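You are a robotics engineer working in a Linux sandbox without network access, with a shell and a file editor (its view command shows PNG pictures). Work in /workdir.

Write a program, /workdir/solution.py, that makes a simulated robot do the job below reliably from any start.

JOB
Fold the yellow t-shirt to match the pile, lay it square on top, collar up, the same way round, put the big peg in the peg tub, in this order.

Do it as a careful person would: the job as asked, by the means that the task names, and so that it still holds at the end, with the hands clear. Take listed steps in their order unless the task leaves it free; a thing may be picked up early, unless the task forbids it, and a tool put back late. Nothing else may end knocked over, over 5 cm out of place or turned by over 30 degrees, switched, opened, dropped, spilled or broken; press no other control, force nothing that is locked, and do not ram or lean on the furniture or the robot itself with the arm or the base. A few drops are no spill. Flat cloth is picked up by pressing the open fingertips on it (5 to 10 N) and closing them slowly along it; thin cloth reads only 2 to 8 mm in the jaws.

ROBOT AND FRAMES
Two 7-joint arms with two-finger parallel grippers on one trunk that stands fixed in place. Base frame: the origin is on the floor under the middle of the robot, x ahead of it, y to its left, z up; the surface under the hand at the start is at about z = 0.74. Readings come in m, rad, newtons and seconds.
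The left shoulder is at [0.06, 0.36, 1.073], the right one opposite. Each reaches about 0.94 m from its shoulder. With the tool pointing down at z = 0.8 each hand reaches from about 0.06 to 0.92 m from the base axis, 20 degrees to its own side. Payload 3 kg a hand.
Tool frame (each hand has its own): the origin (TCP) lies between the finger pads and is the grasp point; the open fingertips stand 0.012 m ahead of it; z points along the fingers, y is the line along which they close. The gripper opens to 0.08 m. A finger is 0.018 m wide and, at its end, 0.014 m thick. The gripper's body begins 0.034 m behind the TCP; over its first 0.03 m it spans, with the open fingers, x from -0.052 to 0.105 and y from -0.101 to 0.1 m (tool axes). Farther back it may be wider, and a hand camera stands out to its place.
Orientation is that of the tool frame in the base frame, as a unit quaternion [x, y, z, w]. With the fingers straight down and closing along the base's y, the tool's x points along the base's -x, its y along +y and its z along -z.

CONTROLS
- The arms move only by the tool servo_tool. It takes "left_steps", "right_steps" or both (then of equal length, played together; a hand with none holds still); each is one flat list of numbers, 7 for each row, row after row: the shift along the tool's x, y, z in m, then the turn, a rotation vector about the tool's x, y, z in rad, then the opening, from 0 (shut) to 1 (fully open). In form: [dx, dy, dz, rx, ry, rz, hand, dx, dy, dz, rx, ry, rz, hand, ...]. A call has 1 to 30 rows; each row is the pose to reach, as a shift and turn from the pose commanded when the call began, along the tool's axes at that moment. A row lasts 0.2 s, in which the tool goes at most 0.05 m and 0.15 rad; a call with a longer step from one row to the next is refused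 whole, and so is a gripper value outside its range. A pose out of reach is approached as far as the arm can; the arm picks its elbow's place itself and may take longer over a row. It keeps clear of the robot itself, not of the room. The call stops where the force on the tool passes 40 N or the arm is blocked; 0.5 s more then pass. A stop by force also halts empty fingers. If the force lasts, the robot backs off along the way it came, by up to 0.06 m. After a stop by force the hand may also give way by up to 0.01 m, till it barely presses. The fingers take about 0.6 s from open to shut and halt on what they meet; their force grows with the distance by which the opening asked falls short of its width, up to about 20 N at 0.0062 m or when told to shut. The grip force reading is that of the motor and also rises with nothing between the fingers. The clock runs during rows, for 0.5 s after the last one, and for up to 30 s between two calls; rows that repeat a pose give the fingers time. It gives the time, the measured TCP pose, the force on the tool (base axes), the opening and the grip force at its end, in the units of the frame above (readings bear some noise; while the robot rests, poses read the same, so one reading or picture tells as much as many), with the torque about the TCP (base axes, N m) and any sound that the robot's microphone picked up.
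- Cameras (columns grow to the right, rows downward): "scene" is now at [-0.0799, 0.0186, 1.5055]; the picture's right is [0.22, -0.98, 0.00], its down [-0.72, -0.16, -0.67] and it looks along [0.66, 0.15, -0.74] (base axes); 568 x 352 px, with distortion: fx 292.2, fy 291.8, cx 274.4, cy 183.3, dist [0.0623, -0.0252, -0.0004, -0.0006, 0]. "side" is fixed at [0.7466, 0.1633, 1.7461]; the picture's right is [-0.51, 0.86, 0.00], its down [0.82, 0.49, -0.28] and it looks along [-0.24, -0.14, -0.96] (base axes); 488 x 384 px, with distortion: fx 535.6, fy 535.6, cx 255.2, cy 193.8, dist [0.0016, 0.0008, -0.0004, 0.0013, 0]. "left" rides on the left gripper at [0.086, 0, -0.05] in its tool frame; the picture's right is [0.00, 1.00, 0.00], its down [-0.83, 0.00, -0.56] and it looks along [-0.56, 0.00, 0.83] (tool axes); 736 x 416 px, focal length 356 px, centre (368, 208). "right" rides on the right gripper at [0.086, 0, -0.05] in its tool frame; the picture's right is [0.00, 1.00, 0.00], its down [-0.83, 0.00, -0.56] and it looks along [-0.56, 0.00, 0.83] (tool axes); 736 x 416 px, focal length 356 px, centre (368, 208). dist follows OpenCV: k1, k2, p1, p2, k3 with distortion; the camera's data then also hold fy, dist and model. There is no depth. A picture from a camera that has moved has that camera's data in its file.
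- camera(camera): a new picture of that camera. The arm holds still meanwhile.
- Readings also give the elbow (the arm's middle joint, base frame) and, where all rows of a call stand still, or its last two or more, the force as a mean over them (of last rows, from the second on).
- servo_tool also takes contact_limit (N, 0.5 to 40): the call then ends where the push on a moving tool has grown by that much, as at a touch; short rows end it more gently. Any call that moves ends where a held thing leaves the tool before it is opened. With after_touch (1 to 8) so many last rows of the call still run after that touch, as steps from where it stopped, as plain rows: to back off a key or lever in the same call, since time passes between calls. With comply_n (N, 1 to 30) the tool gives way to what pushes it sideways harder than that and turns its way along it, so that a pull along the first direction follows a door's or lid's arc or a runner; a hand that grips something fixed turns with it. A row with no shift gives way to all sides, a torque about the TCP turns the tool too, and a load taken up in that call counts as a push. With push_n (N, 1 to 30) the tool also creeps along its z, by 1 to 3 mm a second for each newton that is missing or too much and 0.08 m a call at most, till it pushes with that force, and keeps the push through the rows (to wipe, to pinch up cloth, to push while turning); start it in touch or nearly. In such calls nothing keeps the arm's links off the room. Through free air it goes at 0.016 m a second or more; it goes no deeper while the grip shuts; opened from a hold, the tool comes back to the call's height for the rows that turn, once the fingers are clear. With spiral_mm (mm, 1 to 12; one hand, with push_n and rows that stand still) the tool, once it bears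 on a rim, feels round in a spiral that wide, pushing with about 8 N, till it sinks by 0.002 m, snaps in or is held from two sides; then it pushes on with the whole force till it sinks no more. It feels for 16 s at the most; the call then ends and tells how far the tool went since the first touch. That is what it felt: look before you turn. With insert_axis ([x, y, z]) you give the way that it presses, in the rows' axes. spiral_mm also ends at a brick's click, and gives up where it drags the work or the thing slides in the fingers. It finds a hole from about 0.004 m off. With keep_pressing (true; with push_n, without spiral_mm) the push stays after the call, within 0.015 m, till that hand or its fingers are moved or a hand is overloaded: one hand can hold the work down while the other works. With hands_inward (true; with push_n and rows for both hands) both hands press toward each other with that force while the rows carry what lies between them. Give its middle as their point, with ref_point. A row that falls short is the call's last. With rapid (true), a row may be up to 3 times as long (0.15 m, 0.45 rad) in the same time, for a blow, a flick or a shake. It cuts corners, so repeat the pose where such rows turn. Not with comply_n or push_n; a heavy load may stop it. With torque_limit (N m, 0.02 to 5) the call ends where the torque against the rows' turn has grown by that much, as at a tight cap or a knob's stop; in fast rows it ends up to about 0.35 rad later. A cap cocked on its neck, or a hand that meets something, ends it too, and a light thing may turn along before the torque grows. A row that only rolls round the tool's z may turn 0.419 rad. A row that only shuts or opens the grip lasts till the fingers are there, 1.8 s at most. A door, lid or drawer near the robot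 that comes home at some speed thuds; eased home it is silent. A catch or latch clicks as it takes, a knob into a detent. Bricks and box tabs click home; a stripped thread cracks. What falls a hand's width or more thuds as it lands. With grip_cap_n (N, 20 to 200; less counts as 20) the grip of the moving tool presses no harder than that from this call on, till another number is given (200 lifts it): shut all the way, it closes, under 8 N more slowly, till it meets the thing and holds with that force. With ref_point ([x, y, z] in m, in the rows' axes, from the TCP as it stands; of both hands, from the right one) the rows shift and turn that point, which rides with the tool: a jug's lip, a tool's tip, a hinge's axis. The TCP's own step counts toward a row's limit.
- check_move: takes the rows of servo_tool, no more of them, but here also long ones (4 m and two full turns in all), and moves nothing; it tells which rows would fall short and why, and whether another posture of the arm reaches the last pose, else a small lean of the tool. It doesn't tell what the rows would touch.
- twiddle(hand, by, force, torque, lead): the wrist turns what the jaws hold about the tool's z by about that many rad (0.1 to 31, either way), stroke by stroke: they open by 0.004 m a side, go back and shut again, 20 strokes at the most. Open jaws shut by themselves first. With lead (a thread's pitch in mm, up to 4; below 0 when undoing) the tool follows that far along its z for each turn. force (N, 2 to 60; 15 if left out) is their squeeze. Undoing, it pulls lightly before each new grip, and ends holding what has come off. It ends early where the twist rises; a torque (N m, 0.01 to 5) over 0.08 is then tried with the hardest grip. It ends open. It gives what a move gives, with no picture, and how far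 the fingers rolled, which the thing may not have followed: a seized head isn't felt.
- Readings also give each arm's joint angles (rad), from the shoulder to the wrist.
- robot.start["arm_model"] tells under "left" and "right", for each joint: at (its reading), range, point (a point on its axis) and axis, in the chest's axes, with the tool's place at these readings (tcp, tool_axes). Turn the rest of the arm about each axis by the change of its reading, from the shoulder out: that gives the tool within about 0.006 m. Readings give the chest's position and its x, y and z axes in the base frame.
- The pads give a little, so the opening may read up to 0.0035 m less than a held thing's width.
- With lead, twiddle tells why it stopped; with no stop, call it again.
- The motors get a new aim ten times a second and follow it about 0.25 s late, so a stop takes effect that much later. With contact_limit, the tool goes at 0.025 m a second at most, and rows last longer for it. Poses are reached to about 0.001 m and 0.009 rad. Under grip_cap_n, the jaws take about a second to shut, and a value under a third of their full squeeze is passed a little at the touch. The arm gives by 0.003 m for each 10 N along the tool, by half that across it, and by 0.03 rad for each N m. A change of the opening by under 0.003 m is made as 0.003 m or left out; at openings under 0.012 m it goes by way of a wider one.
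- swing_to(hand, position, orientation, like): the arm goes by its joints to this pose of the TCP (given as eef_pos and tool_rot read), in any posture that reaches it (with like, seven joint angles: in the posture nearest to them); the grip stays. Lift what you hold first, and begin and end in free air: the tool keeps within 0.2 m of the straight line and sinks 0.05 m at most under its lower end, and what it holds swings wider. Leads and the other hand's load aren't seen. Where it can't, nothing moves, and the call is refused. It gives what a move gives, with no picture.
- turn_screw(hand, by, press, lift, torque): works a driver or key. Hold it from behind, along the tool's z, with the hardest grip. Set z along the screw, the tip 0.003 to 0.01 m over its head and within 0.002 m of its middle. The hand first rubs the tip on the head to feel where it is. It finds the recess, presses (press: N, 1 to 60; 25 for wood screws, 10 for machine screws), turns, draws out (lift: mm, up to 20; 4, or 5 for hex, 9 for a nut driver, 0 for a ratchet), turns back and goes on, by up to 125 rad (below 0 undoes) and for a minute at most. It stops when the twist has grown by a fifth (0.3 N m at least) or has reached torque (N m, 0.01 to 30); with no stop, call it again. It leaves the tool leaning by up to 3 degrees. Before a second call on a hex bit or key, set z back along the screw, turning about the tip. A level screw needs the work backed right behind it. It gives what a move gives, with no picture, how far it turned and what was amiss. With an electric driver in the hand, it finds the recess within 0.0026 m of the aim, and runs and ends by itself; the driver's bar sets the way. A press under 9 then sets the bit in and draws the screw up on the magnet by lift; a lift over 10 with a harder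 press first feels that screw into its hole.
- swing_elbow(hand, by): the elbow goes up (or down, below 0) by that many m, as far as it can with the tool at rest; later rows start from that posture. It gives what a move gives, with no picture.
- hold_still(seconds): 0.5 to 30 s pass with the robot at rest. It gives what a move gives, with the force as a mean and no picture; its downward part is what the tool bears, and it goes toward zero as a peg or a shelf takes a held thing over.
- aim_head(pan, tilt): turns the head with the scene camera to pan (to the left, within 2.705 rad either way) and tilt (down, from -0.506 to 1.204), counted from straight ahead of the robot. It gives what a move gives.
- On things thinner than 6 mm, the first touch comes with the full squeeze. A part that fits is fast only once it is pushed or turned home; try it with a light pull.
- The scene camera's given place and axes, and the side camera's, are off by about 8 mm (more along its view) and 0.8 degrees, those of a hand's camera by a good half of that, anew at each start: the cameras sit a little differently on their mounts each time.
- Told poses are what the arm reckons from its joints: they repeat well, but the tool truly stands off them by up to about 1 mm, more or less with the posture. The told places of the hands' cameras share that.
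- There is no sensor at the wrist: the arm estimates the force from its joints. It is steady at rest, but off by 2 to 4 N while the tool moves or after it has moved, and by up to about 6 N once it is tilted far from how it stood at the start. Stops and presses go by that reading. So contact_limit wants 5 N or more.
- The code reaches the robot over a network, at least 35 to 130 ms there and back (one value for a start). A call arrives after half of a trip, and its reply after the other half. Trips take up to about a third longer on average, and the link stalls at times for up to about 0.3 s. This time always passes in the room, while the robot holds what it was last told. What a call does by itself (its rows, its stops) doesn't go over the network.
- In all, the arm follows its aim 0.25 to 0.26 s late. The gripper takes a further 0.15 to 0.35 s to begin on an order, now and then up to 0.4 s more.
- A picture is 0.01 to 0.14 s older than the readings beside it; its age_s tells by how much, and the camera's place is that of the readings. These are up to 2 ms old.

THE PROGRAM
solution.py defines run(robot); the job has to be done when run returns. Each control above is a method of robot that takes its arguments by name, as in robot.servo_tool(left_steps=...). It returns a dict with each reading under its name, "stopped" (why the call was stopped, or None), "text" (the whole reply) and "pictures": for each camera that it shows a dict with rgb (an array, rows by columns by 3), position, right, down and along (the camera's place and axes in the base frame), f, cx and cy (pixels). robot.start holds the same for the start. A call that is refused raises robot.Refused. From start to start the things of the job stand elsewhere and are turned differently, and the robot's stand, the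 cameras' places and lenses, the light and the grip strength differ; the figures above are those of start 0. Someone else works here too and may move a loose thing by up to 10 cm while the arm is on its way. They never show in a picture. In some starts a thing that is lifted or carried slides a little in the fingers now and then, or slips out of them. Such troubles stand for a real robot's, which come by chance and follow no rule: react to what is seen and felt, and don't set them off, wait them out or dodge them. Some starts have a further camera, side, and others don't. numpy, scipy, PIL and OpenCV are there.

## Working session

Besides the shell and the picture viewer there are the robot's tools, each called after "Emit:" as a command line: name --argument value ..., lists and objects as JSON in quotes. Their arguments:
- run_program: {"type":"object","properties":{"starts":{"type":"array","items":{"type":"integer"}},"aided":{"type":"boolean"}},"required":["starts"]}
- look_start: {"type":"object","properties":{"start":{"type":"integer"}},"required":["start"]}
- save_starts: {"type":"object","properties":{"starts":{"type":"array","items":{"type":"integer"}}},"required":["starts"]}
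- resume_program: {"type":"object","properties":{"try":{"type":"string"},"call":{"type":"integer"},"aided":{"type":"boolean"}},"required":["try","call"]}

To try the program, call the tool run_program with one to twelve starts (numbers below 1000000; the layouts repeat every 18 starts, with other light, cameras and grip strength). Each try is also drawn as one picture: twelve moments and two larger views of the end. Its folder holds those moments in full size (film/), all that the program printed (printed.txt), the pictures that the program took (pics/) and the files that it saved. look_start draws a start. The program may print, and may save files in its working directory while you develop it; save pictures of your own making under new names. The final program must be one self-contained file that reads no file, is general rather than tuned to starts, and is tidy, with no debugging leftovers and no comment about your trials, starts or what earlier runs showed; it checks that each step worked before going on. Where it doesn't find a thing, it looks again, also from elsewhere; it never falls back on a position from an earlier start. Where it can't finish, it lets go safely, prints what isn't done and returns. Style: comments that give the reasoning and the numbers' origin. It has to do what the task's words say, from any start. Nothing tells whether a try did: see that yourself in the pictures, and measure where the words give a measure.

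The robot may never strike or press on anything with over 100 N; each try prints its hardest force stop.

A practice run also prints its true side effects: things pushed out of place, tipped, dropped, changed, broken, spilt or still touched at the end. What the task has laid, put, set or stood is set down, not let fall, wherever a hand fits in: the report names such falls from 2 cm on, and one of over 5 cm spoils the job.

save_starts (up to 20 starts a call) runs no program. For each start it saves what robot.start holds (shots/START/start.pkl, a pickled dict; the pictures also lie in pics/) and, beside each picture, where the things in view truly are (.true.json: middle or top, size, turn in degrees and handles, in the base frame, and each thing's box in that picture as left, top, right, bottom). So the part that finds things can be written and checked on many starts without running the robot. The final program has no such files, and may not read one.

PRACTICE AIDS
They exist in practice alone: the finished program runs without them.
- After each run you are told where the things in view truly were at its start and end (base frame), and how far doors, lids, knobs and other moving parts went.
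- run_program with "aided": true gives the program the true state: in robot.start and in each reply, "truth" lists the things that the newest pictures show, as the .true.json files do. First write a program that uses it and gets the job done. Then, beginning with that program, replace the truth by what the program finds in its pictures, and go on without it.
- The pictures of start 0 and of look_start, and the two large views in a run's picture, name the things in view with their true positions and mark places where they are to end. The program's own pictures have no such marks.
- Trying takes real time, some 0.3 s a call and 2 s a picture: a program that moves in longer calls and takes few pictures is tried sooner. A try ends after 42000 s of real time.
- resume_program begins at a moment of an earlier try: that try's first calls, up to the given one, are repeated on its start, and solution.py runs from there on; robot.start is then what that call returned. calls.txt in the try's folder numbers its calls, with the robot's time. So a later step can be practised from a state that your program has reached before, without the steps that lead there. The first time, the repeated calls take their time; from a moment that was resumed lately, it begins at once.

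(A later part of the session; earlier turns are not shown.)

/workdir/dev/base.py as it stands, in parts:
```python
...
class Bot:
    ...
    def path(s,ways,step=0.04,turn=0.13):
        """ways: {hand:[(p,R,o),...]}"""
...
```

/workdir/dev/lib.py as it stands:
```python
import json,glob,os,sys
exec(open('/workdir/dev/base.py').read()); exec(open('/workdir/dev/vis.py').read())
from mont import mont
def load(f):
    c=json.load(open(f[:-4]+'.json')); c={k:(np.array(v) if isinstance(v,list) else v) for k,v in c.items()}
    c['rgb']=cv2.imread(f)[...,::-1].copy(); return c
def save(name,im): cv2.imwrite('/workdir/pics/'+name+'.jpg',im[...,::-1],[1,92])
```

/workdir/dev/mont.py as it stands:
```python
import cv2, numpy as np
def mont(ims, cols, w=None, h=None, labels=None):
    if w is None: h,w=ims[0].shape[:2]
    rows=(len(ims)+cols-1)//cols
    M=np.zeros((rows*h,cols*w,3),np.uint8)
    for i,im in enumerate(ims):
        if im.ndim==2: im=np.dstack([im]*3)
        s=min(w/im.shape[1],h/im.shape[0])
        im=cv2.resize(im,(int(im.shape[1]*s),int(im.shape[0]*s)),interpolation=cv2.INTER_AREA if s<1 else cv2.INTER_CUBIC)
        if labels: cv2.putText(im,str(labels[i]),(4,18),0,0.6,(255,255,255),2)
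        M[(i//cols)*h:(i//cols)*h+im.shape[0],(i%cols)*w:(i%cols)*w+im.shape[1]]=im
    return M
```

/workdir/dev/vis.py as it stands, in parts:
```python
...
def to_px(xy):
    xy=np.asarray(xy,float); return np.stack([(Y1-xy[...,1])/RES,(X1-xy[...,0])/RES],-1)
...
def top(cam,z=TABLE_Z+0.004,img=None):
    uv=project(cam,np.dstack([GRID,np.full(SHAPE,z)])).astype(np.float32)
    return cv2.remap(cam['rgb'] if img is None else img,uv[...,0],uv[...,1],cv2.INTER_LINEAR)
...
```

Emit:
run_program --starts '[0,1,2,3,5,6,9,10,11,14,15,17]' --aided true

```text
start 0: the program ran to its end; ended at 67 s after 31 calls; force stops 0; side effects: none; picture: runs/006_start0/film.png
truly, at the start (base frame, m): yellow t-shirt middle [0.519, 0.344, 0.762], its own corners (two of the hem, then the upper outer ends) [[0.47, 0.318, 0.743], [0.523, 0.35, 0.742], [0.555, 0.283, 0.741], [0.47, 0.456, 0.742]], the middle of its top edge [0.563, 0.381, 0.742], 22% lying open; big peg middle [0.694, -0.053, 0.748], turned -11.0 degrees; peg tub top [0.65, -0.256, 0.744], turned 26.0 degrees; peg tub middle [0.65, -0.256, 0.765], turned 26.0 degrees; folded yellow t-shirt middle [0.41, -0.269, 0.771], turned -92.0 degrees; folded yellow t-shirt middle [0.409, -0.28, 0.75], turned -95.0 degrees
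truly, at the end (base frame, m): yellow t-shirt middle [0.47, -0.031, 0.759], its own corners (two of the hem, then the upper outer ends) [[0.537, -0.068, 0.757], [0.654, -0.018, 0.753], [0.587, -0.016, 0.746], [0.42, -0.108, 0.759]], the middle of its top edge [0.408, -0.108, 0.748], 27% lying open; big peg middle [0.694, -0.053, 0.748], turned -11.0 degrees; peg tub top [0.65, -0.256, 0.744], turned 26.0 degrees; folded yellow t-shirt middle [0.41, -0.269, 0.771], turned -92.0 degrees; folded yellow t-shirt middle [0.409, -0.28, 0.75], turned -95.0 degrees; peg tub middle [0.65, -0.256, 0.765], turned 26.0 degrees

start 1: the program ran to its end; ended at 62 s after 31 calls; force stops 0; side effects: none; picture: runs/006_start1/film.png
truly, at the start (base frame, m): yellow t-shirt middle [0.578, 0.22, 0.762], its own corners (two of the hem, then the upper outer ends) [[0.542, 0.178, 0.743], [0.579, 0.227, 0.742], [0.634, 0.178, 0.741], [0.49, 0.306, 0.741]], the middle of its top edge [0.605, 0.272, 0.742], 22% lying open; big peg middle [0.707, -0.155, 0.748], turned -16.0 degrees; peg tub top [0.68, -0.37, 0.744], turned -90.0 degrees; folded yellow t-shirt middle [0.459, -0.298, 0.771], turned -87.0 degrees; folded yellow t-shirt middle [0.46, -0.305, 0.75], turned -89.0 degrees; peg tub middle [0.68, -0.37, 0.765], turned -90.0 degrees
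truly, at the end (base frame, m): yellow t-shirt middle [0.446, 0.202, 0.747], its own corners (two of the hem, then the upper outer ends) [[0.558, 0.167, 0.758], [0.369, -0.052, 0.754], [0.636, 0.1, 0.741], [0.348, 0.453, 0.752]], the middle of its top edge [0.527, 0.337, 0.742], 57% lying open; big peg middle [0.707, -0.155, 0.748], turned -16.0 degrees; peg tub top [0.68, -0.37, 0.744], turned -90.0 degrees; folded yellow t-shirt middle [0.459, -0.298, 0.771], turned -87.0 degrees; folded yellow t-shirt middle [0.46, -0.305, 0.75], turned -89.0 degrees; peg tub middle [0.68, -0.37, 0.765], turned -90.0 degrees

start 2: the program ran to its end; ended at 62 s after 31 calls; force stops 0; side effects: none; picture: runs/006_start2/film.png
truly, at the start (base frame, m): yellow t-shirt middle [0.553, 0.213, 0.762], its own corners (two of the hem, then the upper outer ends) [[0.5, 0.195, 0.743], [0.557, 0.218, 0.742], [0.578, 0.147, 0.741], [0.522, 0.332, 0.742]], the middle of its top edge [0.602, 0.242, 0.742], 22% lying open; big peg middle [0.589, -0.121, 0.748], turned 52.0 degrees; peg tub top [0.68, -0.42, 0.744], turned -90.0 degrees; folded yellow t-shirt middle [0.467, -0.334, 0.771], turned -84.0 degrees; peg tub middle [0.68, -0.42, 0.765], turned -90.0 degrees; folded yellow t-shirt middle [0.469, -0.339, 0.75], turned -87.0 degrees
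truly, at the end (base frame, m): yellow t-shirt middle [0.565, -0.174, 0.756], its own corners (two of the hem, then the upper outer ends) [[0.723, -0.203, 0.748], [0.679, -0.252, 0.742], [0.652, -0.141, 0.741], [0.482, -0.213, 0.741]], the middle of its top edge [0.438, -0.174, 0.744], 32% lying open; big peg middle [0.592, -0.124, 0.748], turned 50.0 degrees; peg tub top [0.68, -0.42, 0.744], turned -90.0 degrees; folded yellow t-shirt middle [0.467, -0.334, 0.771], turned -84.0 degrees; folded yellow t-shirt middle [0.469, -0.339, 0.75], turned -87.0 degrees; peg tub middle [0.68, -0.42, 0.765], turned -90.0 degrees

start 3: the program ran to its end; ended at 60 s after 31 calls; force stops 0; side effects: school tee is still touched; picture: runs/006_start3/film.png
truly, at the start (base frame, m): yellow t-shirt middle [0.387, 0.136, 0.762], its own corners (two of the hem, then the upper outer ends) [[0.332, 0.128, 0.743], [0.392, 0.14, 0.742], [0.4, 0.067, 0.741], [0.379, 0.259, 0.742]], the middle of its top edge [0.441, 0.156, 0.742], 22% lying open; big peg middle [0.76, -0.246, 0.748], turned -3.0 degrees; peg tub top [0.58, -0.47, 0.744], turned -90.0 degrees; folded yellow t-shirt middle [0.364, -0.337, 0.771], turned -88.0 degrees; peg tub middle [0.58, -0.47, 0.765], turned -90.0 degrees; folded yellow t-shirt middle [0.364, -0.345, 0.75], turned -91.0 degrees
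truly, at the end (base frame, m): yellow t-shirt middle [0.392, -0.202, 0.768], its own corners (two of the hem, then the upper outer ends) [[0.313, -0.273, 0.796], [0.556, -0.233, 0.742], [0.414, -0.261, 0.789], [0.485, -0.254, 0.764]], the middle of its top edge [0.325, -0.23, 0.77], 20% lying open; big peg middle [0.76, -0.246, 0.748], turned -3.0 degrees; peg tub top [0.58, -0.47, 0.744], turned -90.0 degrees; folded yellow t-shirt middle [0.365, -0.339, 0.771], turned -85.0 degrees; folded yellow t-shirt middle [0.364, -0.345, 0.75], turned -91.0 degrees; peg tub middle [0.58, -0.47, 0.765], turned -90.0 degrees

start 5: the program ran to its end; ended at 56 s after 32 calls; force stops 0; side effects: none; picture: runs/006_start5/film.png
truly, at the start (base frame, m): yellow t-shirt middle [0.539, 0.325, 0.762], its own corners (two of the hem, then the upper outer ends) [[0.485, 0.312, 0.743], [0.544, 0.33, 0.742], [0.559, 0.258, 0.741], [0.518, 0.446, 0.742]], the middle of its top edge [0.591, 0.35, 0.742], 22% lying open; big peg middle [0.831, -0.209, 0.748], turned 159.0 degrees; peg tub top [0.73, -0.32, 0.744], turned -90.0 degrees; folded yellow t-shirt middle [0.52, -0.198, 0.771], turned -88.0 degrees; folded yellow t-shirt middle [0.52, -0.205, 0.75], turned -90.0 degrees; peg tub middle [0.73, -0.32, 0.765], turned -90.0 degrees
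truly, at the end (base frame, m): yellow t-shirt middle [0.473, 0.234, 0.748], its own corners (two of the hem, then the upper outer ends) [[0.601, 0.205, 0.753], [0.431, -0.03, 0.752], [0.631, 0.157, 0.741], [0.454, 0.432, 0.751]], the middle of its top edge [0.521, 0.383, 0.742], 53% lying open; big peg middle [0.831, -0.209, 0.748], turned 159.0 degrees; peg tub top [0.73, -0.32, 0.744], turned -90.0 degrees; folded yellow t-shirt middle [0.52, -0.198, 0.771], turned -88.0 degrees; folded yellow t-shirt middle [0.52, -0.205, 0.75], turned -90.0 degrees; peg tub middle [0.73, -0.32, 0.765], turned -90.0 degrees

start 6: the program ran to its end; ended at 54 s after 31 calls; force stops 0; side effects: none; picture: runs/006_start6/film.png
truly, at the start (base frame, m): yellow t-shirt middle [0.501, 0.388, 0.762], its own corners (two of the hem, then the upper outer ends) [[0.452, 0.36, 0.743], [0.504, 0.394, 0.742], [0.539, 0.329, 0.741], [0.447, 0.499, 0.742]], the middle of its top edge [0.543, 0.427, 0.742], 22% lying open; big peg middle [0.761, 0.065, 0.748], turned -83.0 degrees; peg tub top [0.68, -0.27, 0.744], turned -90.0 degrees; folded yellow t-shirt middle [0.46, -0.225, 0.771], turned -85.0 degrees; folded yellow t-shirt middle [0.462, -0.23, 0.75], turned -88.0 degrees
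truly, at the end (base frame, m): yellow t-shirt middle [0.441, 0.375, 0.747], its own corners (two of the hem, then the upper outer ends) [[0.544, 0.337, 0.756], [0.33, 0.122, 0.748], [0.623, 0.26, 0.742], [0.39, 0.616, 0.746]], the middle of its top edge [0.534, 0.502, 0.742], 57% lying open; big peg middle [0.761, 0.065, 0.748], turned -83.0 degrees; peg tub top [0.68, -0.27, 0.744], turned -90.0 degrees; folded yellow t-shirt middle [0.46, -0.225, 0.771], turned -85.0 degrees; folded yellow t-shirt middle [0.462, -0.23, 0.75], turned -88.0 degrees; peg tub middle [0.68, -0.27, 0.765], turned -90.0 degrees

start 9: the program ran to its end; ended at 59 s after 32 calls; force stops 1, the hardest at 148 N; side effects: none; picture: runs/006_start9/film.png
truly, at the start (base frame, m): yellow t-shirt middle [0.433, 0.315, 0.762], its own corners (two of the hem, then the upper outer ends) [[0.382, 0.292, 0.743], [0.437, 0.32, 0.742], [0.464, 0.252, 0.741], [0.39, 0.43, 0.742]], the middle of its top edge [0.479, 0.349, 0.742], 22% lying open; big peg middle [0.616, -0.028, 0.748], turned 124.0 degrees; peg tub top [0.58, -0.37, 0.744], turned -90.0 degrees; peg tub middle [0.58, -0.37, 0.765], turned -90.0 degrees; folded yellow t-shirt middle [0.402, -0.166, 0.771], turned -103.0 degrees; folded yellow t-shirt middle [0.399, -0.176, 0.75], turned -106.0 degrees
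truly, at the end (base frame, m): yellow t-shirt middle [0.482, 0.068, 0.759], its own corners (two of the hem, then the upper outer ends) [[0.567, 0.225, 0.747], [0.541, 0.009, 0.742], [0.264, 0.051, 0.754], [0.608, 0.143, 0.767]], the middle of its top edge [0.486, -0.01, 0.768], 30% lying open; big peg middle [0.616, -0.028, 0.748], turned 124.0 degrees; peg tub top [0.58, -0.37, 0.744], turned -90.0 degrees; folded yellow t-shirt middle [0.399, -0.164, 0.771], turned -103.0 degrees; folded yellow t-shirt middle [0.397, -0.175, 0.75], turned -106.0 degrees; peg tub middle [0.58, -0.37, 0.765], turned -90.0 degrees

start 10: the program ran to its end; ended at 57 s after 31 calls; force stops 1, the hardest at 49 N; side effects: none; picture: runs/006_start10/film.png
truly, at the start (base frame, m): yellow t-shirt middle [0.501, 0.436, 0.762], its own corners (two of the hem, then the upper outer ends) [[0.452, 0.409, 0.743], [0.504, 0.442, 0.742], [0.538, 0.377, 0.741], [0.448, 0.547, 0.742]], the middle of its top edge [0.544, 0.474, 0.742], 22% lying open; big peg middle [0.619, -0.097, 0.748], turned -74.0 degrees; peg tub top [0.63, -0.22, 0.744], turned -90.0 degrees; folded yellow t-shirt middle [0.415, -0.152, 0.771], turned -91.0 degrees; folded yellow t-shirt middle [0.413, -0.161, 0.75], turned -93.0 degrees; peg tub middle [0.63, -0.22, 0.765], turned -90.0 degrees
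truly, at the end (base frame, m): yellow t-shirt middle [0.389, 0.347, 0.747], its own corners (two of the hem, then the upper outer ends) [[0.492, 0.319, 0.749], [0.329, 0.102, 0.747], [0.59, 0.282, 0.742], [0.362, 0.447, 0.756]], the middle of its top edge [0.449, 0.504, 0.742], 57% lying open; big peg middle [0.619, -0.097, 0.748], turned -74.0 degrees; peg tub top [0.63, -0.22, 0.744], turned -90.0 degrees; folded yellow t-shirt middle [0.415, -0.152, 0.771], turned -91.0 degrees; folded yellow t-shirt middle [0.413, -0.161, 0.75], turned -93.0 degrees; peg tub middle [0.63, -0.22, 0.765], turned -90.0 degrees

start 11: the program ran to its end; ended at 61 s after 31 calls; force stops 0; side effects: none; picture: runs/006_start11/film.png
truly, at the start (base frame, m): yellow t-shirt middle [0.56, 0.16, 0.762], its own corners (two of the hem, then the upper outer ends) [[0.521, 0.12, 0.743], [0.562, 0.167, 0.742], [0.613, 0.114, 0.741], [0.478, 0.252, 0.742]], the middle of its top edge [0.591, 0.209, 0.742], 22% lying open; big peg middle [0.563, -0.169, 0.748], turned -4.0 degrees; peg tub top [0.63, -0.47, 0.744], turned -90.0 degrees; folded yellow t-shirt middle [0.403, -0.406, 0.771], turned -88.0 degrees; folded yellow t-shirt middle [0.402, -0.414, 0.75], turned -90.0 degrees; peg tub middle [0.63, -0.47, 0.765], turned -90.0 degrees
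truly, at the end (base frame, m): yellow t-shirt middle [0.409, 0.114, 0.746], its own corners (two of the hem, then the upper outer ends) [[0.508, 0.078, 0.753], [0.331, -0.149, 0.753], [0.61, 0.036, 0.741], [0.386, 0.276, 0.755]], the middle of its top edge [0.49, 0.264, 0.742], 59% lying open; big peg middle [0.563, -0.169, 0.748], turned -4.0 degrees; peg tub top [0.63, -0.47, 0.744], turned -90.0 degrees; folded yellow t-shirt middle [0.403, -0.406, 0.771], turned -88.0 degrees; folded yellow t-shirt middle [0.402, -0.414, 0.75], turned -90.0 degrees; peg tub middle [0.63, -0.47, 0.765], turned -90.0 degrees

start 14: the program ran to its end; ended at 56 s after 31 calls; force stops 0; side effects: none; picture: runs/006_start14/film.png
truly, at the start (base frame, m): yellow t-shirt middle [0.398, 0.307, 0.762], its own corners (two of the hem, then the upper outer ends) [[0.347, 0.284, 0.743], [0.402, 0.312, 0.742], [0.429, 0.244, 0.741], [0.356, 0.423, 0.742]], the middle of its top edge [0.444, 0.341, 0.742], 22% lying open; big peg middle [0.676, 0.022, 0.748], turned -56.0 degrees; peg tub top [0.58, -0.27, 0.744], turned -90.0 degrees; peg tub middle [0.58, -0.27, 0.765], turned -90.0 degrees; folded yellow t-shirt middle [0.367, -0.24, 0.771], turned -83.0 degrees; folded yellow t-shirt middle [0.369, -0.244, 0.75], turned -86.0 degrees
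truly, at the end (base frame, m): yellow t-shirt middle [0.352, 0.359, 0.747], its own corners (two of the hem, then the upper outer ends) [[0.453, 0.319, 0.753], [0.243, 0.106, 0.745], [0.526, 0.24, 0.741], [0.279, 0.607, 0.752]], the middle of its top edge [0.445, 0.484, 0.742], 56% lying open; big peg middle [0.676, 0.022, 0.748], turned -56.0 degrees; peg tub top [0.58, -0.27, 0.744], turned -90.0 degrees; folded yellow t-shirt middle [0.367, -0.24, 0.771], turned -83.0 degrees; folded yellow t-shirt middle [0.369, -0.244, 0.75], turned -86.0 degrees; peg tub middle [0.58, -0.27, 0.765], turned -90.0 degrees

start 15: the program ran to its end; ended at 67 s after 31 calls; force stops 0; side effects: none; picture: runs/006_start15/film.png
truly, at the start (base frame, m): yellow t-shirt middle [0.392, 0.218, 0.762], its own corners (two of the hem, then the upper outer ends) [[0.341, 0.197, 0.743], [0.397, 0.223, 0.742], [0.422, 0.154, 0.741], [0.354, 0.335, 0.742]], the middle of its top edge [0.44, 0.25, 0.742], 22% lying open; big peg middle [0.593, -0.014, 0.748], turned -164.0 degrees; peg tub top [0.58, -0.37, 0.744], turned -90.0 degrees; peg tub middle [0.58, -0.37, 0.765], turned -90.0 degrees; folded yellow t-shirt middle [0.369, -0.32, 0.771], turned -88.0 degrees; folded yellow t-shirt middle [0.368, -0.327, 0.75], turned -90.0 degrees
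truly, at the end (base frame, m): yellow t-shirt middle [0.393, 0.196, 0.746], its own corners (two of the hem, then the upper outer ends) [[0.603, 0.348, 0.742], [0.597, 0.035, 0.745], [0.287, -0.025, 0.751], [0.287, 0.442, 0.749]], the middle of its top edge [0.364, 0.196, 0.746], 75% lying open; big peg middle [0.593, -0.014, 0.748], turned -164.0 degrees; peg tub top [0.58, -0.37, 0.744], turned -90.0 degrees; folded yellow t-shirt middle [0.369, -0.32, 0.771], turned -88.0 degrees; folded yellow t-shirt middle [0.368, -0.327, 0.75], turned -90.0 degrees; peg tub middle [0.58, -0.37, 0.765], turned -90.0 degrees

start 17: the program ran to its end; ended at 51 s after 31 calls; force stops 0; side effects: none; picture: runs/006_start17/film.png
truly, at the start (base frame, m): yellow t-shirt middle [0.627, 0.283, 0.762], its own corners (two of the hem, then the upper outer ends) [[0.572, 0.272, 0.743], [0.632, 0.288, 0.742], [0.645, 0.216, 0.741], [0.609, 0.405, 0.742]], the middle of its top edge [0.679, 0.308, 0.742], 22% lying open; big peg middle [0.811, -0.098, 0.748], turned -65.0 degrees; peg tub top [0.73, -0.32, 0.744], turned -90.0 degrees; folded yellow t-shirt middle [0.52, -0.155, 0.771], turned -88.0 degrees; folded yellow t-shirt middle [0.52, -0.162, 0.75], turned -90.0 degrees; peg tub middle [0.73, -0.32, 0.765], turned -90.0 degrees
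truly, at the end (base frame, m): yellow t-shirt middle [0.472, 0.257, 0.747], its own corners (two of the hem, then the upper outer ends) [[0.595, 0.233, 0.761], [0.424, -0.007, 0.754], [0.627, 0.176, 0.741], [0.469, 0.419, 0.752]], the middle of its top edge [0.535, 0.408, 0.742], 54% lying open; big peg middle [0.811, -0.098, 0.748], turned -65.0 degrees; peg tub top [0.73, -0.32, 0.744], turned -90.0 degrees; folded yellow t-shirt middle [0.52, -0.155, 0.771], turned -88.0 degrees; folded yellow t-shirt middle [0.52, -0.162, 0.75], turned -90.0 degrees; peg tub middle [0.73, -0.32, 0.765], turned -90.0 degrees
```

```bash
cat /tmp/top.txt | head -20
```

```text
 1586 root      20   0       0      0      0 I   0.0   0.0   0:00.00 kworker/1+
 1587 agent     20   0   18552  14720   8788 S   0.0   0.4   0:00.03 python3.13
 1588 agent     20   0    5260   4244   3736 S   0.0   0.1   0:00.00 sh
 1589 agent     20   0    7696   3244   2860 S   0.0   0.1   0:00.00 timeout
 1600 agent     20   0   18552  14744   8796 S   0.0   0.4   0:00.04 python3.13
 1601 agent     20   0   19208  15516   8768 S   0.0   0.4   0:00.06 python3.13
 1602 agent     20   0    5260   4132   3624 S   0.0   0.1   0:00.00 sh
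 1603 agent     20   0    7696   3208   2828 S   0.0   0.1   0:00.00 timeout
 1604 agent     20   0  498684 114264  48224 S   0.0   2.8   0:00.41 python3.13
 1605 agent     20   0    5260   4184   3676 S   0.0   0.1   0:00.00 sh
 1606 agent     20   0    7696   3236   2856 S   0.0   0.1   0:00.00 timeout
 1612 agent     20   0   19108  15432   8788 S   0.0   0.4   0:00.05 python3.13
 1613 agent     20   0    5260   4140   3632 S   0.0   0.1   0:00.00 sh
 1614 agent     20   0    7696   3276   2896 S   0.0   0.1   0:00.00 timeout
 1615 agent     20   0  498656 114256  48284 S   0.0   2.8   0:00.46 python3.13
 1622 agent     20   0   18552  14668   8724 S   0.0   0.4   0:00.04 python3.13
 1623 agent     20   0    5260   4168   3660 S   0.0   0.1   0:00.00 sh
 1624 agent     20   0    7696   3276   2896 S   0.0   0.1   0:00.00 timeout
 1625 agent     20   0  498652 114680  48572 S   0.0   2.8   0:00.49 python3.13
 1631 agent     20   0   19248  15536   8748 S   0.0   0.4   0:00.05 python3.13
```

```bash
cd /workdir; for s in 15 1 9; do echo == $s; grep -v '   T' runs/006_start$s/log.txt; done; cd dev; cat > tops.py <<'E'
from lib import *
def pics(run,cam=''): return [f for f in sorted(glob.glob(f'/workdir/runs/{run}/pics/*{cam}.png')) if '/000_' not in f]
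def crop(im,x0=0.18,x1=0.85,y0=-0.15,y1=0.75):
    (c0,r0),(c1,r1)=to_px([[x1,y1],[x0,y0]]).astype(int); return im[r0:r1,c0:c1].copy()
E
python3 -c "
from tops import *
ims=[];L=[]
for s in (15,1,6,11,0,2,3):
    r=f'006_start{s}'; S=pics(r,'scene'); R=pics(r,'right')
    for f in (S[0],R[0],S[1],S[3],R[2]):
        c=load(f); ims.append(crop(top(c)) if f!=S[1] else c['rgb'][:280,100:480]); L.append(f'{s} '+os.path.basename(f)[:-4])
save('m',mont(ims,5,360,268,L))
"
```

```text
== 15
[   2] table 0.19999999999999984 0.974 -0.6080000000000001 0.69
[ 186] pinch t=12.1 l [0.356 0.327 0.755] F[0. 2. 7.] o3.6 g10 | r [ 0.42 -0.09  0.98] F[-0. -2. -1.] o43.6 g0 | 
[ 400] laid t=19.7 l [0.421 0.52  0.858] F[0. 0. 0.] o3.6 g10 | r [ 0.42 -0.09  0.98] F[-2. -1. -0.] o43.6 g0 | 
[ 440] tip [0.348 0.118] [0.38 0.93]
[ 671] pinch t=28.8 l [0.421 0.52  0.858] F[-3.  1. -0.] o3.6 g9 | r [0.356 0.138 0.756] F[-1. -2.  7.] o7.0 g6 | 
[ 674] D 0.400595319493376
[ 733] both t=31.0 l [0.56  0.459 1.05 ] F[-1.  1. -0.] o3.6 g10 | r [0.561 0.06  1.047] F[-2. -1. -2.] o6.4 g4 | 
[ 771] taut t=33.1 l [0.56  0.488 1.05 ] F[ 1. -3. -2.] o3.6 g10 | r [0.56  0.033 1.047] F[-1.  4. -0.] o6.6 g5 | stopped in row 8 (left hand): the force on the tool changed by as much
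[ 771] D 0.43480801444125844
[ 900] diag laid t=39.4 l [0.25  0.478 0.775] F[ 0. -1.  2.] o3.6 g10 | r [0.25  0.04  0.775] F[-0.  2. -2.] o6.4 g5 | 
[ 971] tip [0.418 0.064] [-0.97  0.24]
[1152] pinch t=51.8 l [0.25  0.478 0.774] F[-2. -1.  0.] o3.6 g9 | r [0.4   0.07  0.756] F[ 0. -0.  7.] o6.0 g6 | 
[1154] D 0.4349630903881385
[1229] both t=56.0 l [0.68 0.44 1.17] F[-2.  0.  1.] o3.6 g9 | r [0.679 0.002 1.166] F[ 0. -1.  0.] o3.6 g38 | 
[1254] taut t=57.5 l [0.681 0.452 1.17 ] F[ 0. -1. -1.] o3.6 g10 | r [ 0.679 -0.01   1.167] F[-1. -0.  1.] o3.6 g38 | stopped in row 5 (left hand): the force on the tool changed by as much
[1254] D 0.44241674926412433
[1300] laid t=61.1 l [0.288 0.442 0.766] F[ 0.  1. -1.] o3.6 g9 | r [ 0.29  -0.001  0.765] F[-1.  1.  0.] o3.6 g38 | 
[1321] end t=66.5 l [0.501 0.27  1.25 ] F[ 1.  2. -2.] o79.6 g0 | r [ 0.399 -0.251  1.098] F[-0. -1.  1.] o39.6 g0 | 
== 1
[   1] table 0.2699999999999999 1.0479999999999998 -0.6000000000000001 0.6779999999999999
[  89] pinch t=7.6 l [0.496 0.3   0.755] F[-1.  0.  8.] o3.3 g28 | r [ 0.489 -0.102  0.98 ] F[1. 0. 0.] o44.0 g0 | 
[ 291] laid t=15.1 l [0.489 0.507 0.859] F[-0.  1. -1.] o3.2 g28 | r [ 0.49  -0.103  0.98 ] F[ 1. -0.  2.] o44.0 g0 | 
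[ 332] tip [0.576 0.096] [-0.64  0.77]
[ 625] pinch t=25.8 l [0.489 0.507 0.859] F[ 2.  0. -0.] o3.2 g28 | r [0.564 0.112 0.757] F[-1. -2.  8.] o4.2 g8 | 
[ 629] D 0.41468577260378725
[ 701] both t=28.6 l [0.63  0.456 1.048] F[-0.  1.  1.] o3.2 g28 | r [0.628 0.04  1.047] F[ 0. -0.  0.] o4.0 g7 | 
[ 748] taut t=31.4 l [0.63  0.498 1.049] F[ 0. -2.  1.] o3.2 g28 | r [ 0.628 -0.     1.046] F[1. 1. 0.] o4.0 g7 | stopped in row 11 (right hand): the force on the tool changed by as mu
[ 748] D 0.47771114112505053
[ 805] diag laid t=34.2 l [0.319 0.487 0.777] F[ 0. -0.  1.] o3.2 g27 | r [0.32  0.006 0.776] F[ 2.  1. -0.] o4.0 g8 | 
[ 870] tip [0.578 0.054] [-0.59  0.81]
[1040] pinch t=46.1 l [0.319 0.487 0.776] F[0. 1. 1.] o3.2 g28 | r [0.566 0.071 0.755] F[2. 0. 7.] o3.1 g9 | 
[1042] D 0.4849199315350938
[1125] both t=50.6 l [0.739 0.447 1.172] F[-0. -0.  0.] o3.2 g28 | r [ 0.731 -0.035  1.156] F[-0. -1.  0.] o2.9 g8 | 
[1145] taut t=52.4 l [0.739 0.468 1.173] F[ 0. -1.  0.] o3.2 g29 | r [ 0.73  -0.056  1.155] F[1. 3. 0.] o2.9 g8 | stopped in row 6 (right hand): the force on the tool changed by as muc
[1145] D 0.5040712451566104
[1194] laid t=55.9 l [0.358 0.459 0.766] F[0. 1. 1.] o3.2 g28 | r [ 0.36  -0.046  0.764] F[ 2. -1.  2.] o2.9 g8 | 
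[1233] end t=61.6 l [0.569 0.26  1.251] F[1. 0. 1.] o80.0 g0 | r [ 0.472 -0.248  1.1  ] F[-0. -0.  1.] o39.9 g0 | 
== 9
[   1] table 0.20399999999999985 0.9799999999999999 -0.5720000000000001 0.712
[ 189] pinch t=10.8 l [0.393 0.423 0.754] F[ 1. -2.  9.] o4.2 g4 | r [ 0.424 -0.068  0.98 ] F[ 0.  1. -0.] o43.9 g0 | 
[ 396] laid t=18.4 l [0.424 0.542 0.86 ] F[ 1. -2. -1.] o4.0 g3 | r [ 0.424 -0.068  0.98 ] F[-1.  1. -1.] o43.9 g0 | 
[ 434] tip [0.506 0.108] [-0.58  0.82]
[ 655] pinch t=27.5 l [0.424 0.542 0.86 ] F[ 1. -2.  0.] o4.0 g3 | r [0.495 0.125 0.754] F[-1.  0.  7.] o6.8 g4 | 
[ 658] D 0.43599161689188476
[ 711] both t=29.5 l [0.564 0.5   1.051] F[ 1. -2.  0.] o4.0 g3 | r [0.564 0.066 1.046] F[-1.  1. -1.] o4.6 g29 | 
[ 772] taut t=32.2 l [0.564 0.542 1.051] F[1. 0. 0.] o0.0 g23 | r [0.564 0.025 1.045] F[-1. -0. -1.] o4.6 g29 | stopped in row 11 (right hand): the force on the tool changed by as mu
[ 772] D 0.49712623217160423
[ 850] diag laid t=35.0 l [0.299 0.53  0.813] F[ 3. -2.  0.] o0.0 g22 | r [0.287 0.032 0.803] F[ 0.  0. -0.] o4.6 g29 | 
[ 888] tip [0.598 0.012] [-0.66  0.75]
[ 947] pinch t=42.1 l [0.299 0.53  0.814] F[ 0. -2. -0.] o0.0 g23 | r [0.586 0.028 0.754] F[-3. -0.  7.] o0.0 g23 | 
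[ 949] D 0.5813462737474112
[ 990] both t=45.9 l [0.682 0.534 1.172] F[ 1. -1. -1.] o0.0 g23 | r [ 0.683 -0.049  1.168] F[-1. -0. -2.] o0.0 g22 | 
[ 993] taut t=50.6 l [0.682 0.634 1.172] F[ 2. -1. -2.] o0.0 g23 | r [ 0.682 -0.149  1.167] F[ 0.  2. -1.] o0.0 g23 | 
[ 993] D 0.7635129290573321
[ 997] laid t=54.1 l [0.325 0.624 0.791] F[ 3. -1.  0.] o0.0 g23 | r [ 0.325 -0.138  0.794] F[-0.  1. -1.] o0.0 g23 | stopped in row 14 (right hand): the force on the tool passed its limit
[1005] end t=58.8 l [0.503 0.29  1.252] F[ 1. -1. -1.] o80.0 g0 | r [ 0.404 -0.252  1.1  ] F[-1.  1. -2.] o40.0 g0 | 
```

View /workdir/pics/m.jpg

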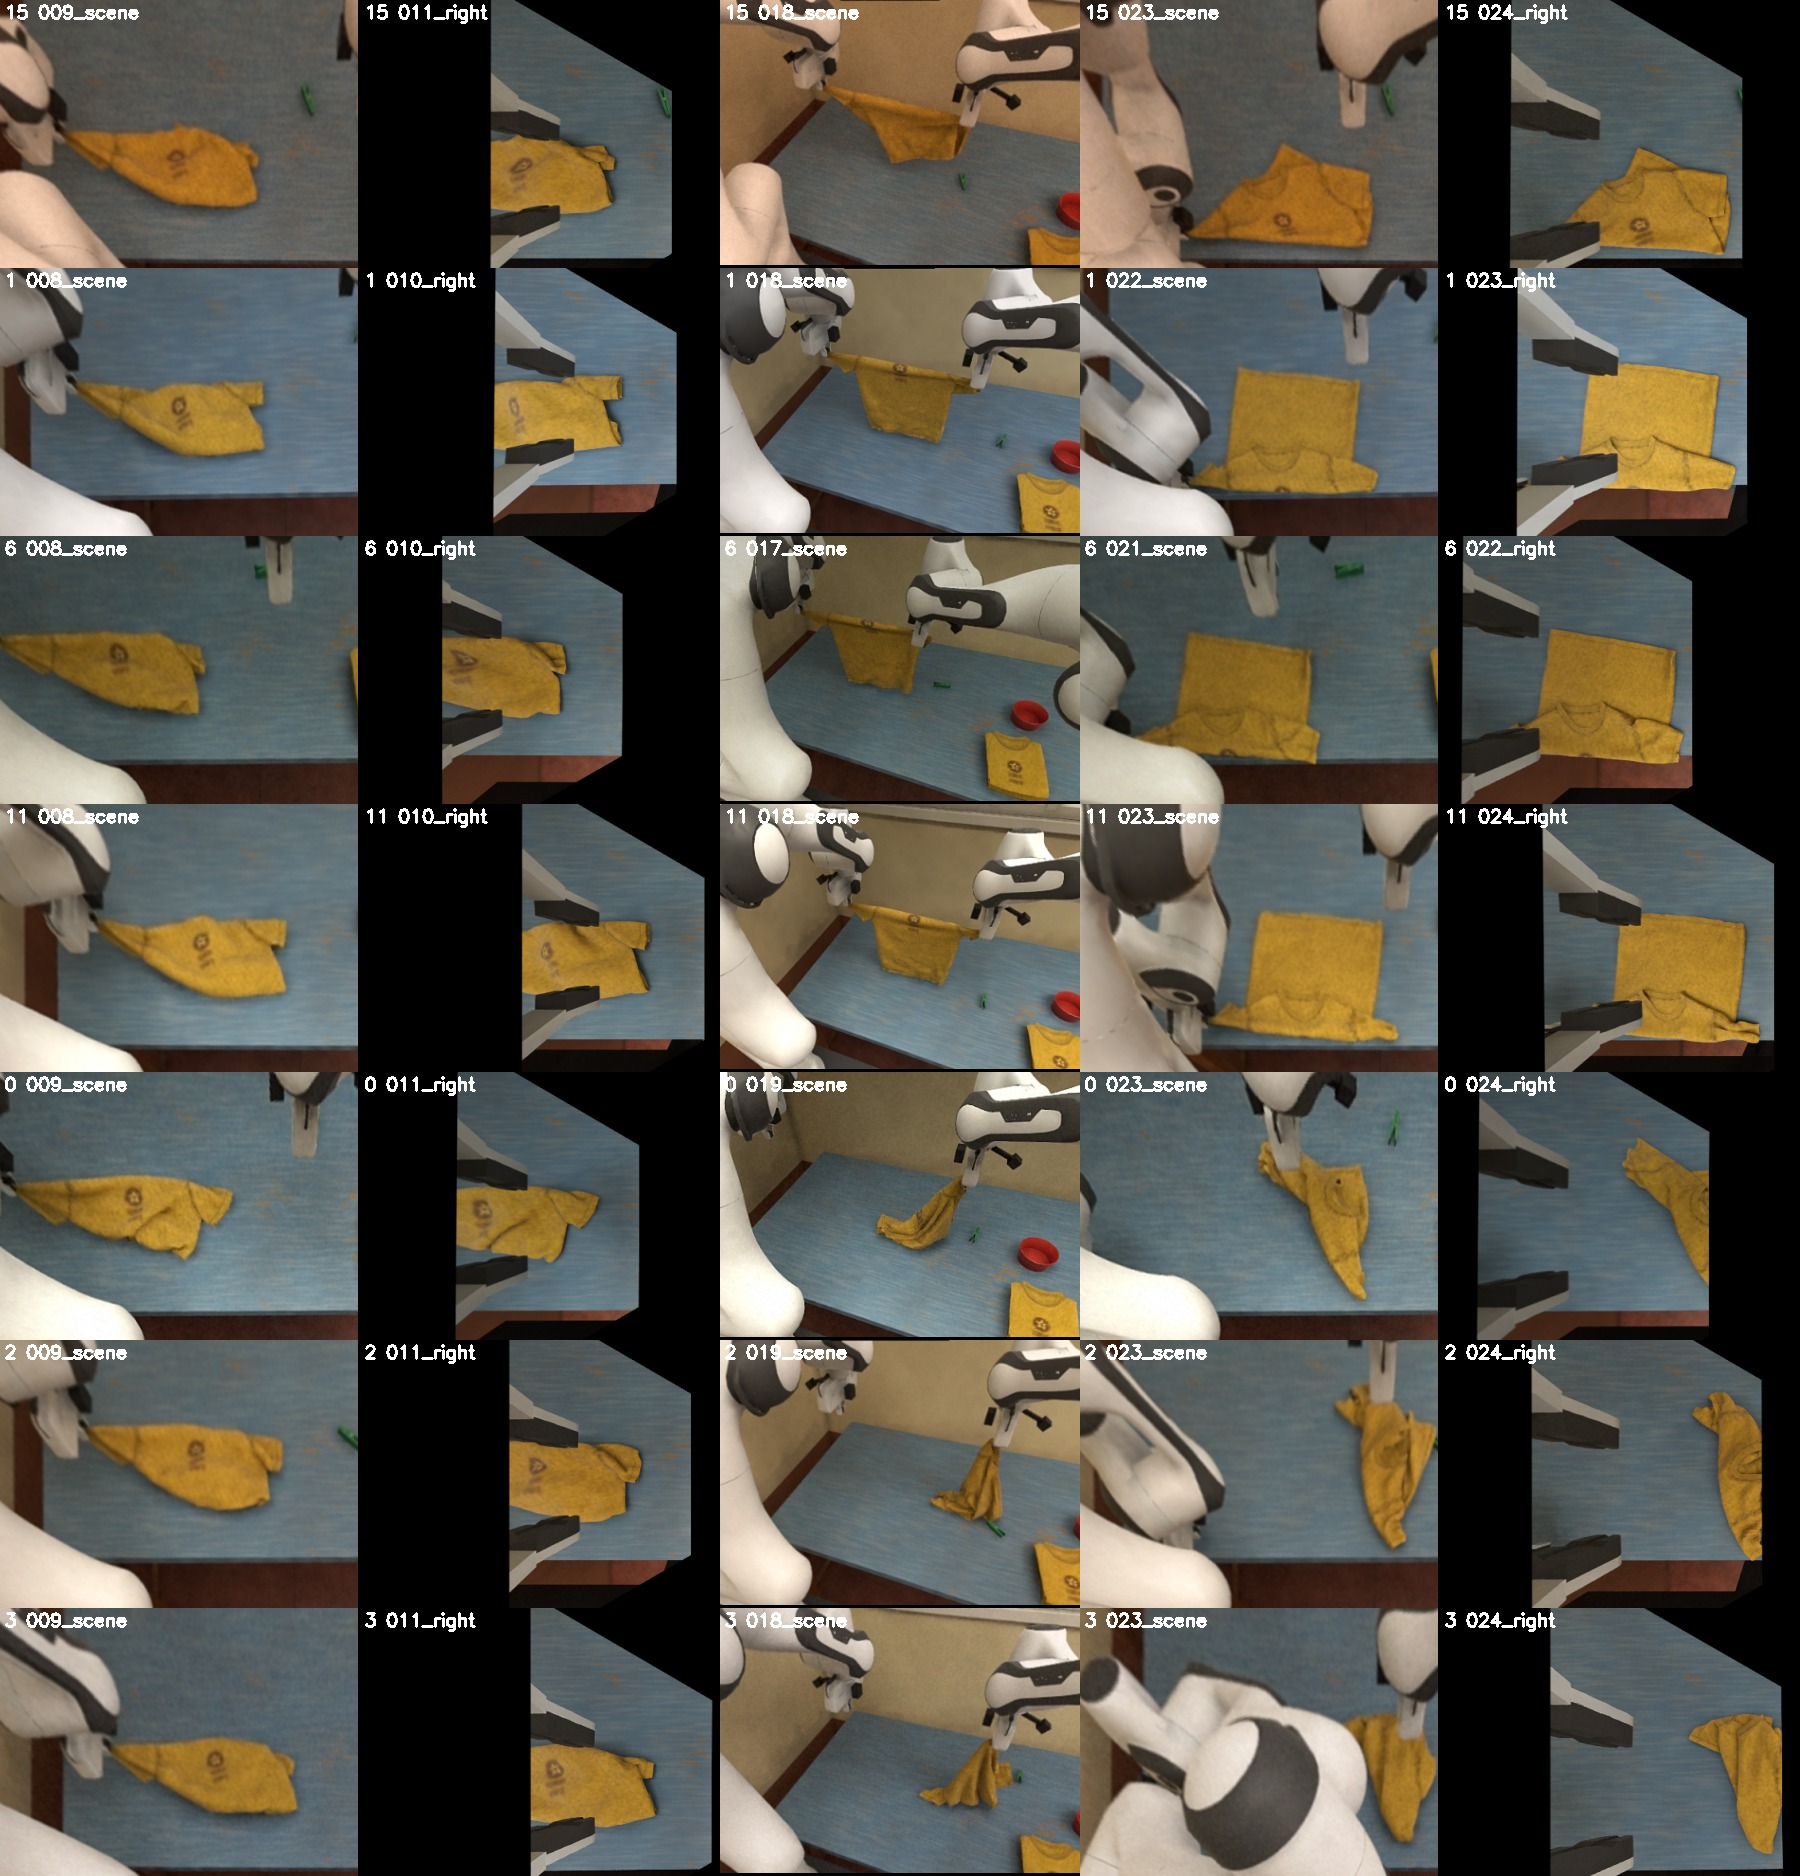

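```bash
cd /workdir; for s in 0 3 6 9 15 2 5 11 14 17 1 10; do echo -n "$s: "; grep -E 'pinch|both|taut' runs/006_start$s/log.txt | sed -E 's/^\[ *[0-9]+\] //; s/[lr] \[[^]]*\] F\[[^]]*\]//g; s/stopped.*//; s/\|//g; s/  */ /g' | tr '\n' ';'; echo; done; grep -v '   T' runs/006_start10/log.txt | tail -9; cat runs/006_start9/calls.txt | head -12 | tr '\n' ';';  cat runs/006_start1/calls.txt | head -16 | tr '\n' ';'
cd dev; python3 -c "
from tops import *
ims=[];L=[]
for s in (15,1,9,0):
    r=f'006_start{s}'; S=pics(r,'left'); R=pics(r,'right')
    for f in (S[0],R[1],R[3]):
        c=load(f); ims.append(c['rgb'][150:,150:590]); L.append(f'{s} '+os.path.basename(f)[:-4])
ims.append(crop(top(load(pics('006_start15','left')[-1]))));L.append('')
save('m',mont(ims[:-1],3,440,266,L)); save('m2',cv2.resize(ims[-1],None,fx=2,fy=2))
"
```

```text
0: pinch t=11.2 o4.0 g2 o43.6 g0 ;pinch t=27.0 o3.9 g2 o7.2 g2 ;both t=29.0 o3.9 g2 o4.7 g20 ;taut t=33.7 o0.0 g16 o4.7 g20 ;pinch t=49.0 o0.0 g16 o8.3 g4 ;both t=53.4 o0.0 g16 o3.9 g20 ;taut t=57.8 o0.0 g16 o3.9 g20 ;
3: pinch t=11.1 o3.9 g3 o44.1 g0 ;pinch t=27.2 o3.9 g3 o7.8 g6 ;both t=29.8 o3.9 g3 o6.6 g4 ;taut t=32.1 o0.0 g17 o6.6 g3 ;pinch t=45.1 o0.0 g18 o5.5 g14 ;both t=48.2 o0.0 g17 o4.7 g22 ;taut t=53.0 o0.0 g18 o4.7 g22 ;
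6: pinch t=7.4 o2.7 g42 o44.0 g0 ;pinch t=20.0 o2.7 g42 o4.2 g42 ;both t=22.1 o2.7 g42 o4.2 g42 ;taut t=24.3 o2.7 g42 o4.2 g42 ;pinch t=37.9 o2.7 g42 o3.5 g5 ;both t=41.8 o2.7 g42 o2.6 g42 ;taut t=44.4 o2.7 g42 o2.4 g42 ;
9: pinch t=10.8 o4.2 g4 o43.9 g0 ;pinch t=27.5 o4.0 g3 o6.8 g4 ;both t=29.5 o4.0 g3 o4.6 g29 ;taut t=32.2 o0.0 g23 o4.6 g29 ;pinch t=42.1 o0.0 g23 o0.0 g23 ;both t=45.9 o0.0 g23 o0.0 g22 ;taut t=50.6 o0.0 g23 o0.0 g23 ;
15: pinch t=12.1 o3.6 g10 o43.6 g0 ;pinch t=28.8 o3.6 g9 o7.0 g6 ;both t=31.0 o3.6 g10 o6.4 g4 ;taut t=33.1 o3.6 g10 o6.6 g5 ;pinch t=51.8 o3.6 g9 o6.0 g6 ;both t=56.0 o3.6 g9 o3.6 g38 ;taut t=57.5 o3.6 g10 o3.6 g38 ;
2: pinch t=11.0 o4.2 g4 o44.1 g0 ;pinch t=24.5 o3.9 g4 o4.2 g25 ;both t=27.3 o3.9 g4 o4.2 g25 ;taut t=29.9 o0.0 g20 o4.2 g25 ;pinch t=45.5 o0.0 g20 o7.5 g3 ;both t=48.6 o0.0 g20 o3.9 g24 ;taut t=53.4 o0.0 g19 o3.9 g24 ;
5: pinch t=10.9 o4.0 g6 o43.8 g0 ;pinch t=24.7 o4.0 g5 o3.6 g26 ;both t=27.8 o4.0 g5 o3.6 g25 ;taut t=30.3 o4.0 g4 o3.6 g26 ;pinch t=41.4 o4.0 g4 o2.2 g26 ;both t=44.7 o4.0 g4 o2.2 g26 ;taut t=47.4 o4.0 g5 o2.2 g26 ;
11: pinch t=6.5 o2.7 g33 o44.1 g0 ;pinch t=21.2 o2.7 g33 o4.2 g33 ;both t=24.0 o2.7 g34 o4.2 g33 ;taut t=26.6 o2.7 g33 o4.2 g33 ;pinch t=43.8 o2.7 g34 o5.4 g6 ;both t=47.9 o2.7 g33 o3.3 g34 ;taut t=50.5 o2.7 g33 o3.3 g33 ;
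14: pinch t=7.5 o2.7 g41 o44.1 g0 ;pinch t=23.2 o2.7 g41 o5.7 g7 ;both t=26.0 o2.7 g41 o5.4 g6 ;taut t=28.2 o2.7 g41 o4.8 g4 ;pinch t=39.6 o2.7 g41 o2.4 g41 ;both t=44.5 o2.7 g41 o2.1 g41 ;taut t=47.1 o2.7 g42 o2.1 g41 ;
17: pinch t=7.6 o3.0 g26 o43.9 g0 ;pinch t=20.3 o3.0 g26 o4.8 g16 ;both t=22.6 o3.0 g26 o4.6 g16 ;taut t=25.5 o3.0 g26 o4.6 g16 ;pinch t=36.5 o3.0 g26 o3.0 g26 ;both t=40.0 o3.0 g26 o2.8 g26 ;taut t=42.6 o3.0 g26 o2.8 g26 ;
1: pinch t=7.6 o3.3 g28 o44.0 g0 ;pinch t=25.8 o3.2 g28 o4.2 g8 ;both t=28.6 o3.2 g28 o4.0 g7 ;taut t=31.4 o3.2 g28 o4.0 g7 ;pinch t=46.1 o3.2 g28 o3.1 g9 ;both t=50.6 o3.2 g28 o2.9 g8 ;taut t=52.4 o3.2 g29 o2.9 g8 ;
10: pinch t=6.7 o3.1 g25 o43.8 g0 ;pinch t=24.2 o3.0 g25 o3.9 g6 ;both t=26.3 o3.0 g25 o3.8 g6 ;taut t=29.3 o3.0 g25 o3.8 g6 ;pinch t=40.9 o3.0 g25 o2.1 g25 ;both t=45.1 o3.0 g25 o2.1 g26 ;taut t=48.1 o3.0 g25 o2.1 g25 ;
[ 744] diag laid t=32.0 l [0.278 0.683 0.777] F[-0. -2.  1.] o3.0 g25 | r [0.281 0.195 0.775] F[ 0. -0.  2.] o3.8 g6 | 
[ 800] tip [0.532 0.264] [-0.71  0.7 ]
[ 907] pinch t=40.9 l [0.278 0.683 0.777] F[-0.  1.  0.] o3.0 g25 | r [0.52  0.281 0.755] F[-0. -1.  6.] o2.1 g25 | 
[ 910] D 0.47000040425514533
[ 993] both t=45.1 l [0.711 0.637 1.169] F[ 0. -1.  0.] o3.0 g25 | r [0.7   0.166 1.159] F[-0. -1.  0.] o2.1 g26 | 
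[1040] taut t=48.1 l [0.712 0.687 1.169] F[-0. -4.  0.] o3.0 g25 | r [0.699 0.117 1.158] F[ 1.  2. -2.] o2.1 g25 | stopped in row 12 (right hand): the force on the tool changed by as mu
[1040] D 0.5505367560464444
[1110] laid t=51.7 l [0.32  0.675 0.764] F[-1. -2.  0.] o3.1 g25 | r [0.322 0.123 0.764] F[-1.  1.  2.] o2.0 g25 | 
[1140] end t=57.2 l [0.53  0.451 1.249] F[-3. -0. -2.] o80.0 g0 | r [ 0.43  -0.25   1.099] F[ 0. -1.  0.] o40.0 g0 | 
1 1.2 s aim_head;2 4.8 s servo_tool;3 10.8 s servo_tool;4 10.9 s camera;5 17.6 s servo_tool;6 18.4 s servo_tool;7 18.4 s camera;8 19.7 s servo_tool;9 19.7 s camera;10 21.5 s servo_tool;11 27.5 s servo_tool;12 27.6 s camera;1 1.4 s aim_head;2 5.0 s servo_tool;3 7.6 s servo_tool;4 7.7 s camera;5 15.1 s servo_tool;6 15.1 s camera;7 16.3 s servo_tool;8 16.4 s camera;9 18.6 s servo_tool;10 25.8 s servo_tool;11 25.9 s camera;12 28.6 s servo_tool;13 31.4 s servo_tool;14 31.4 s camera;15 34.2 s servo_tool;16 34.3 s camera;
```

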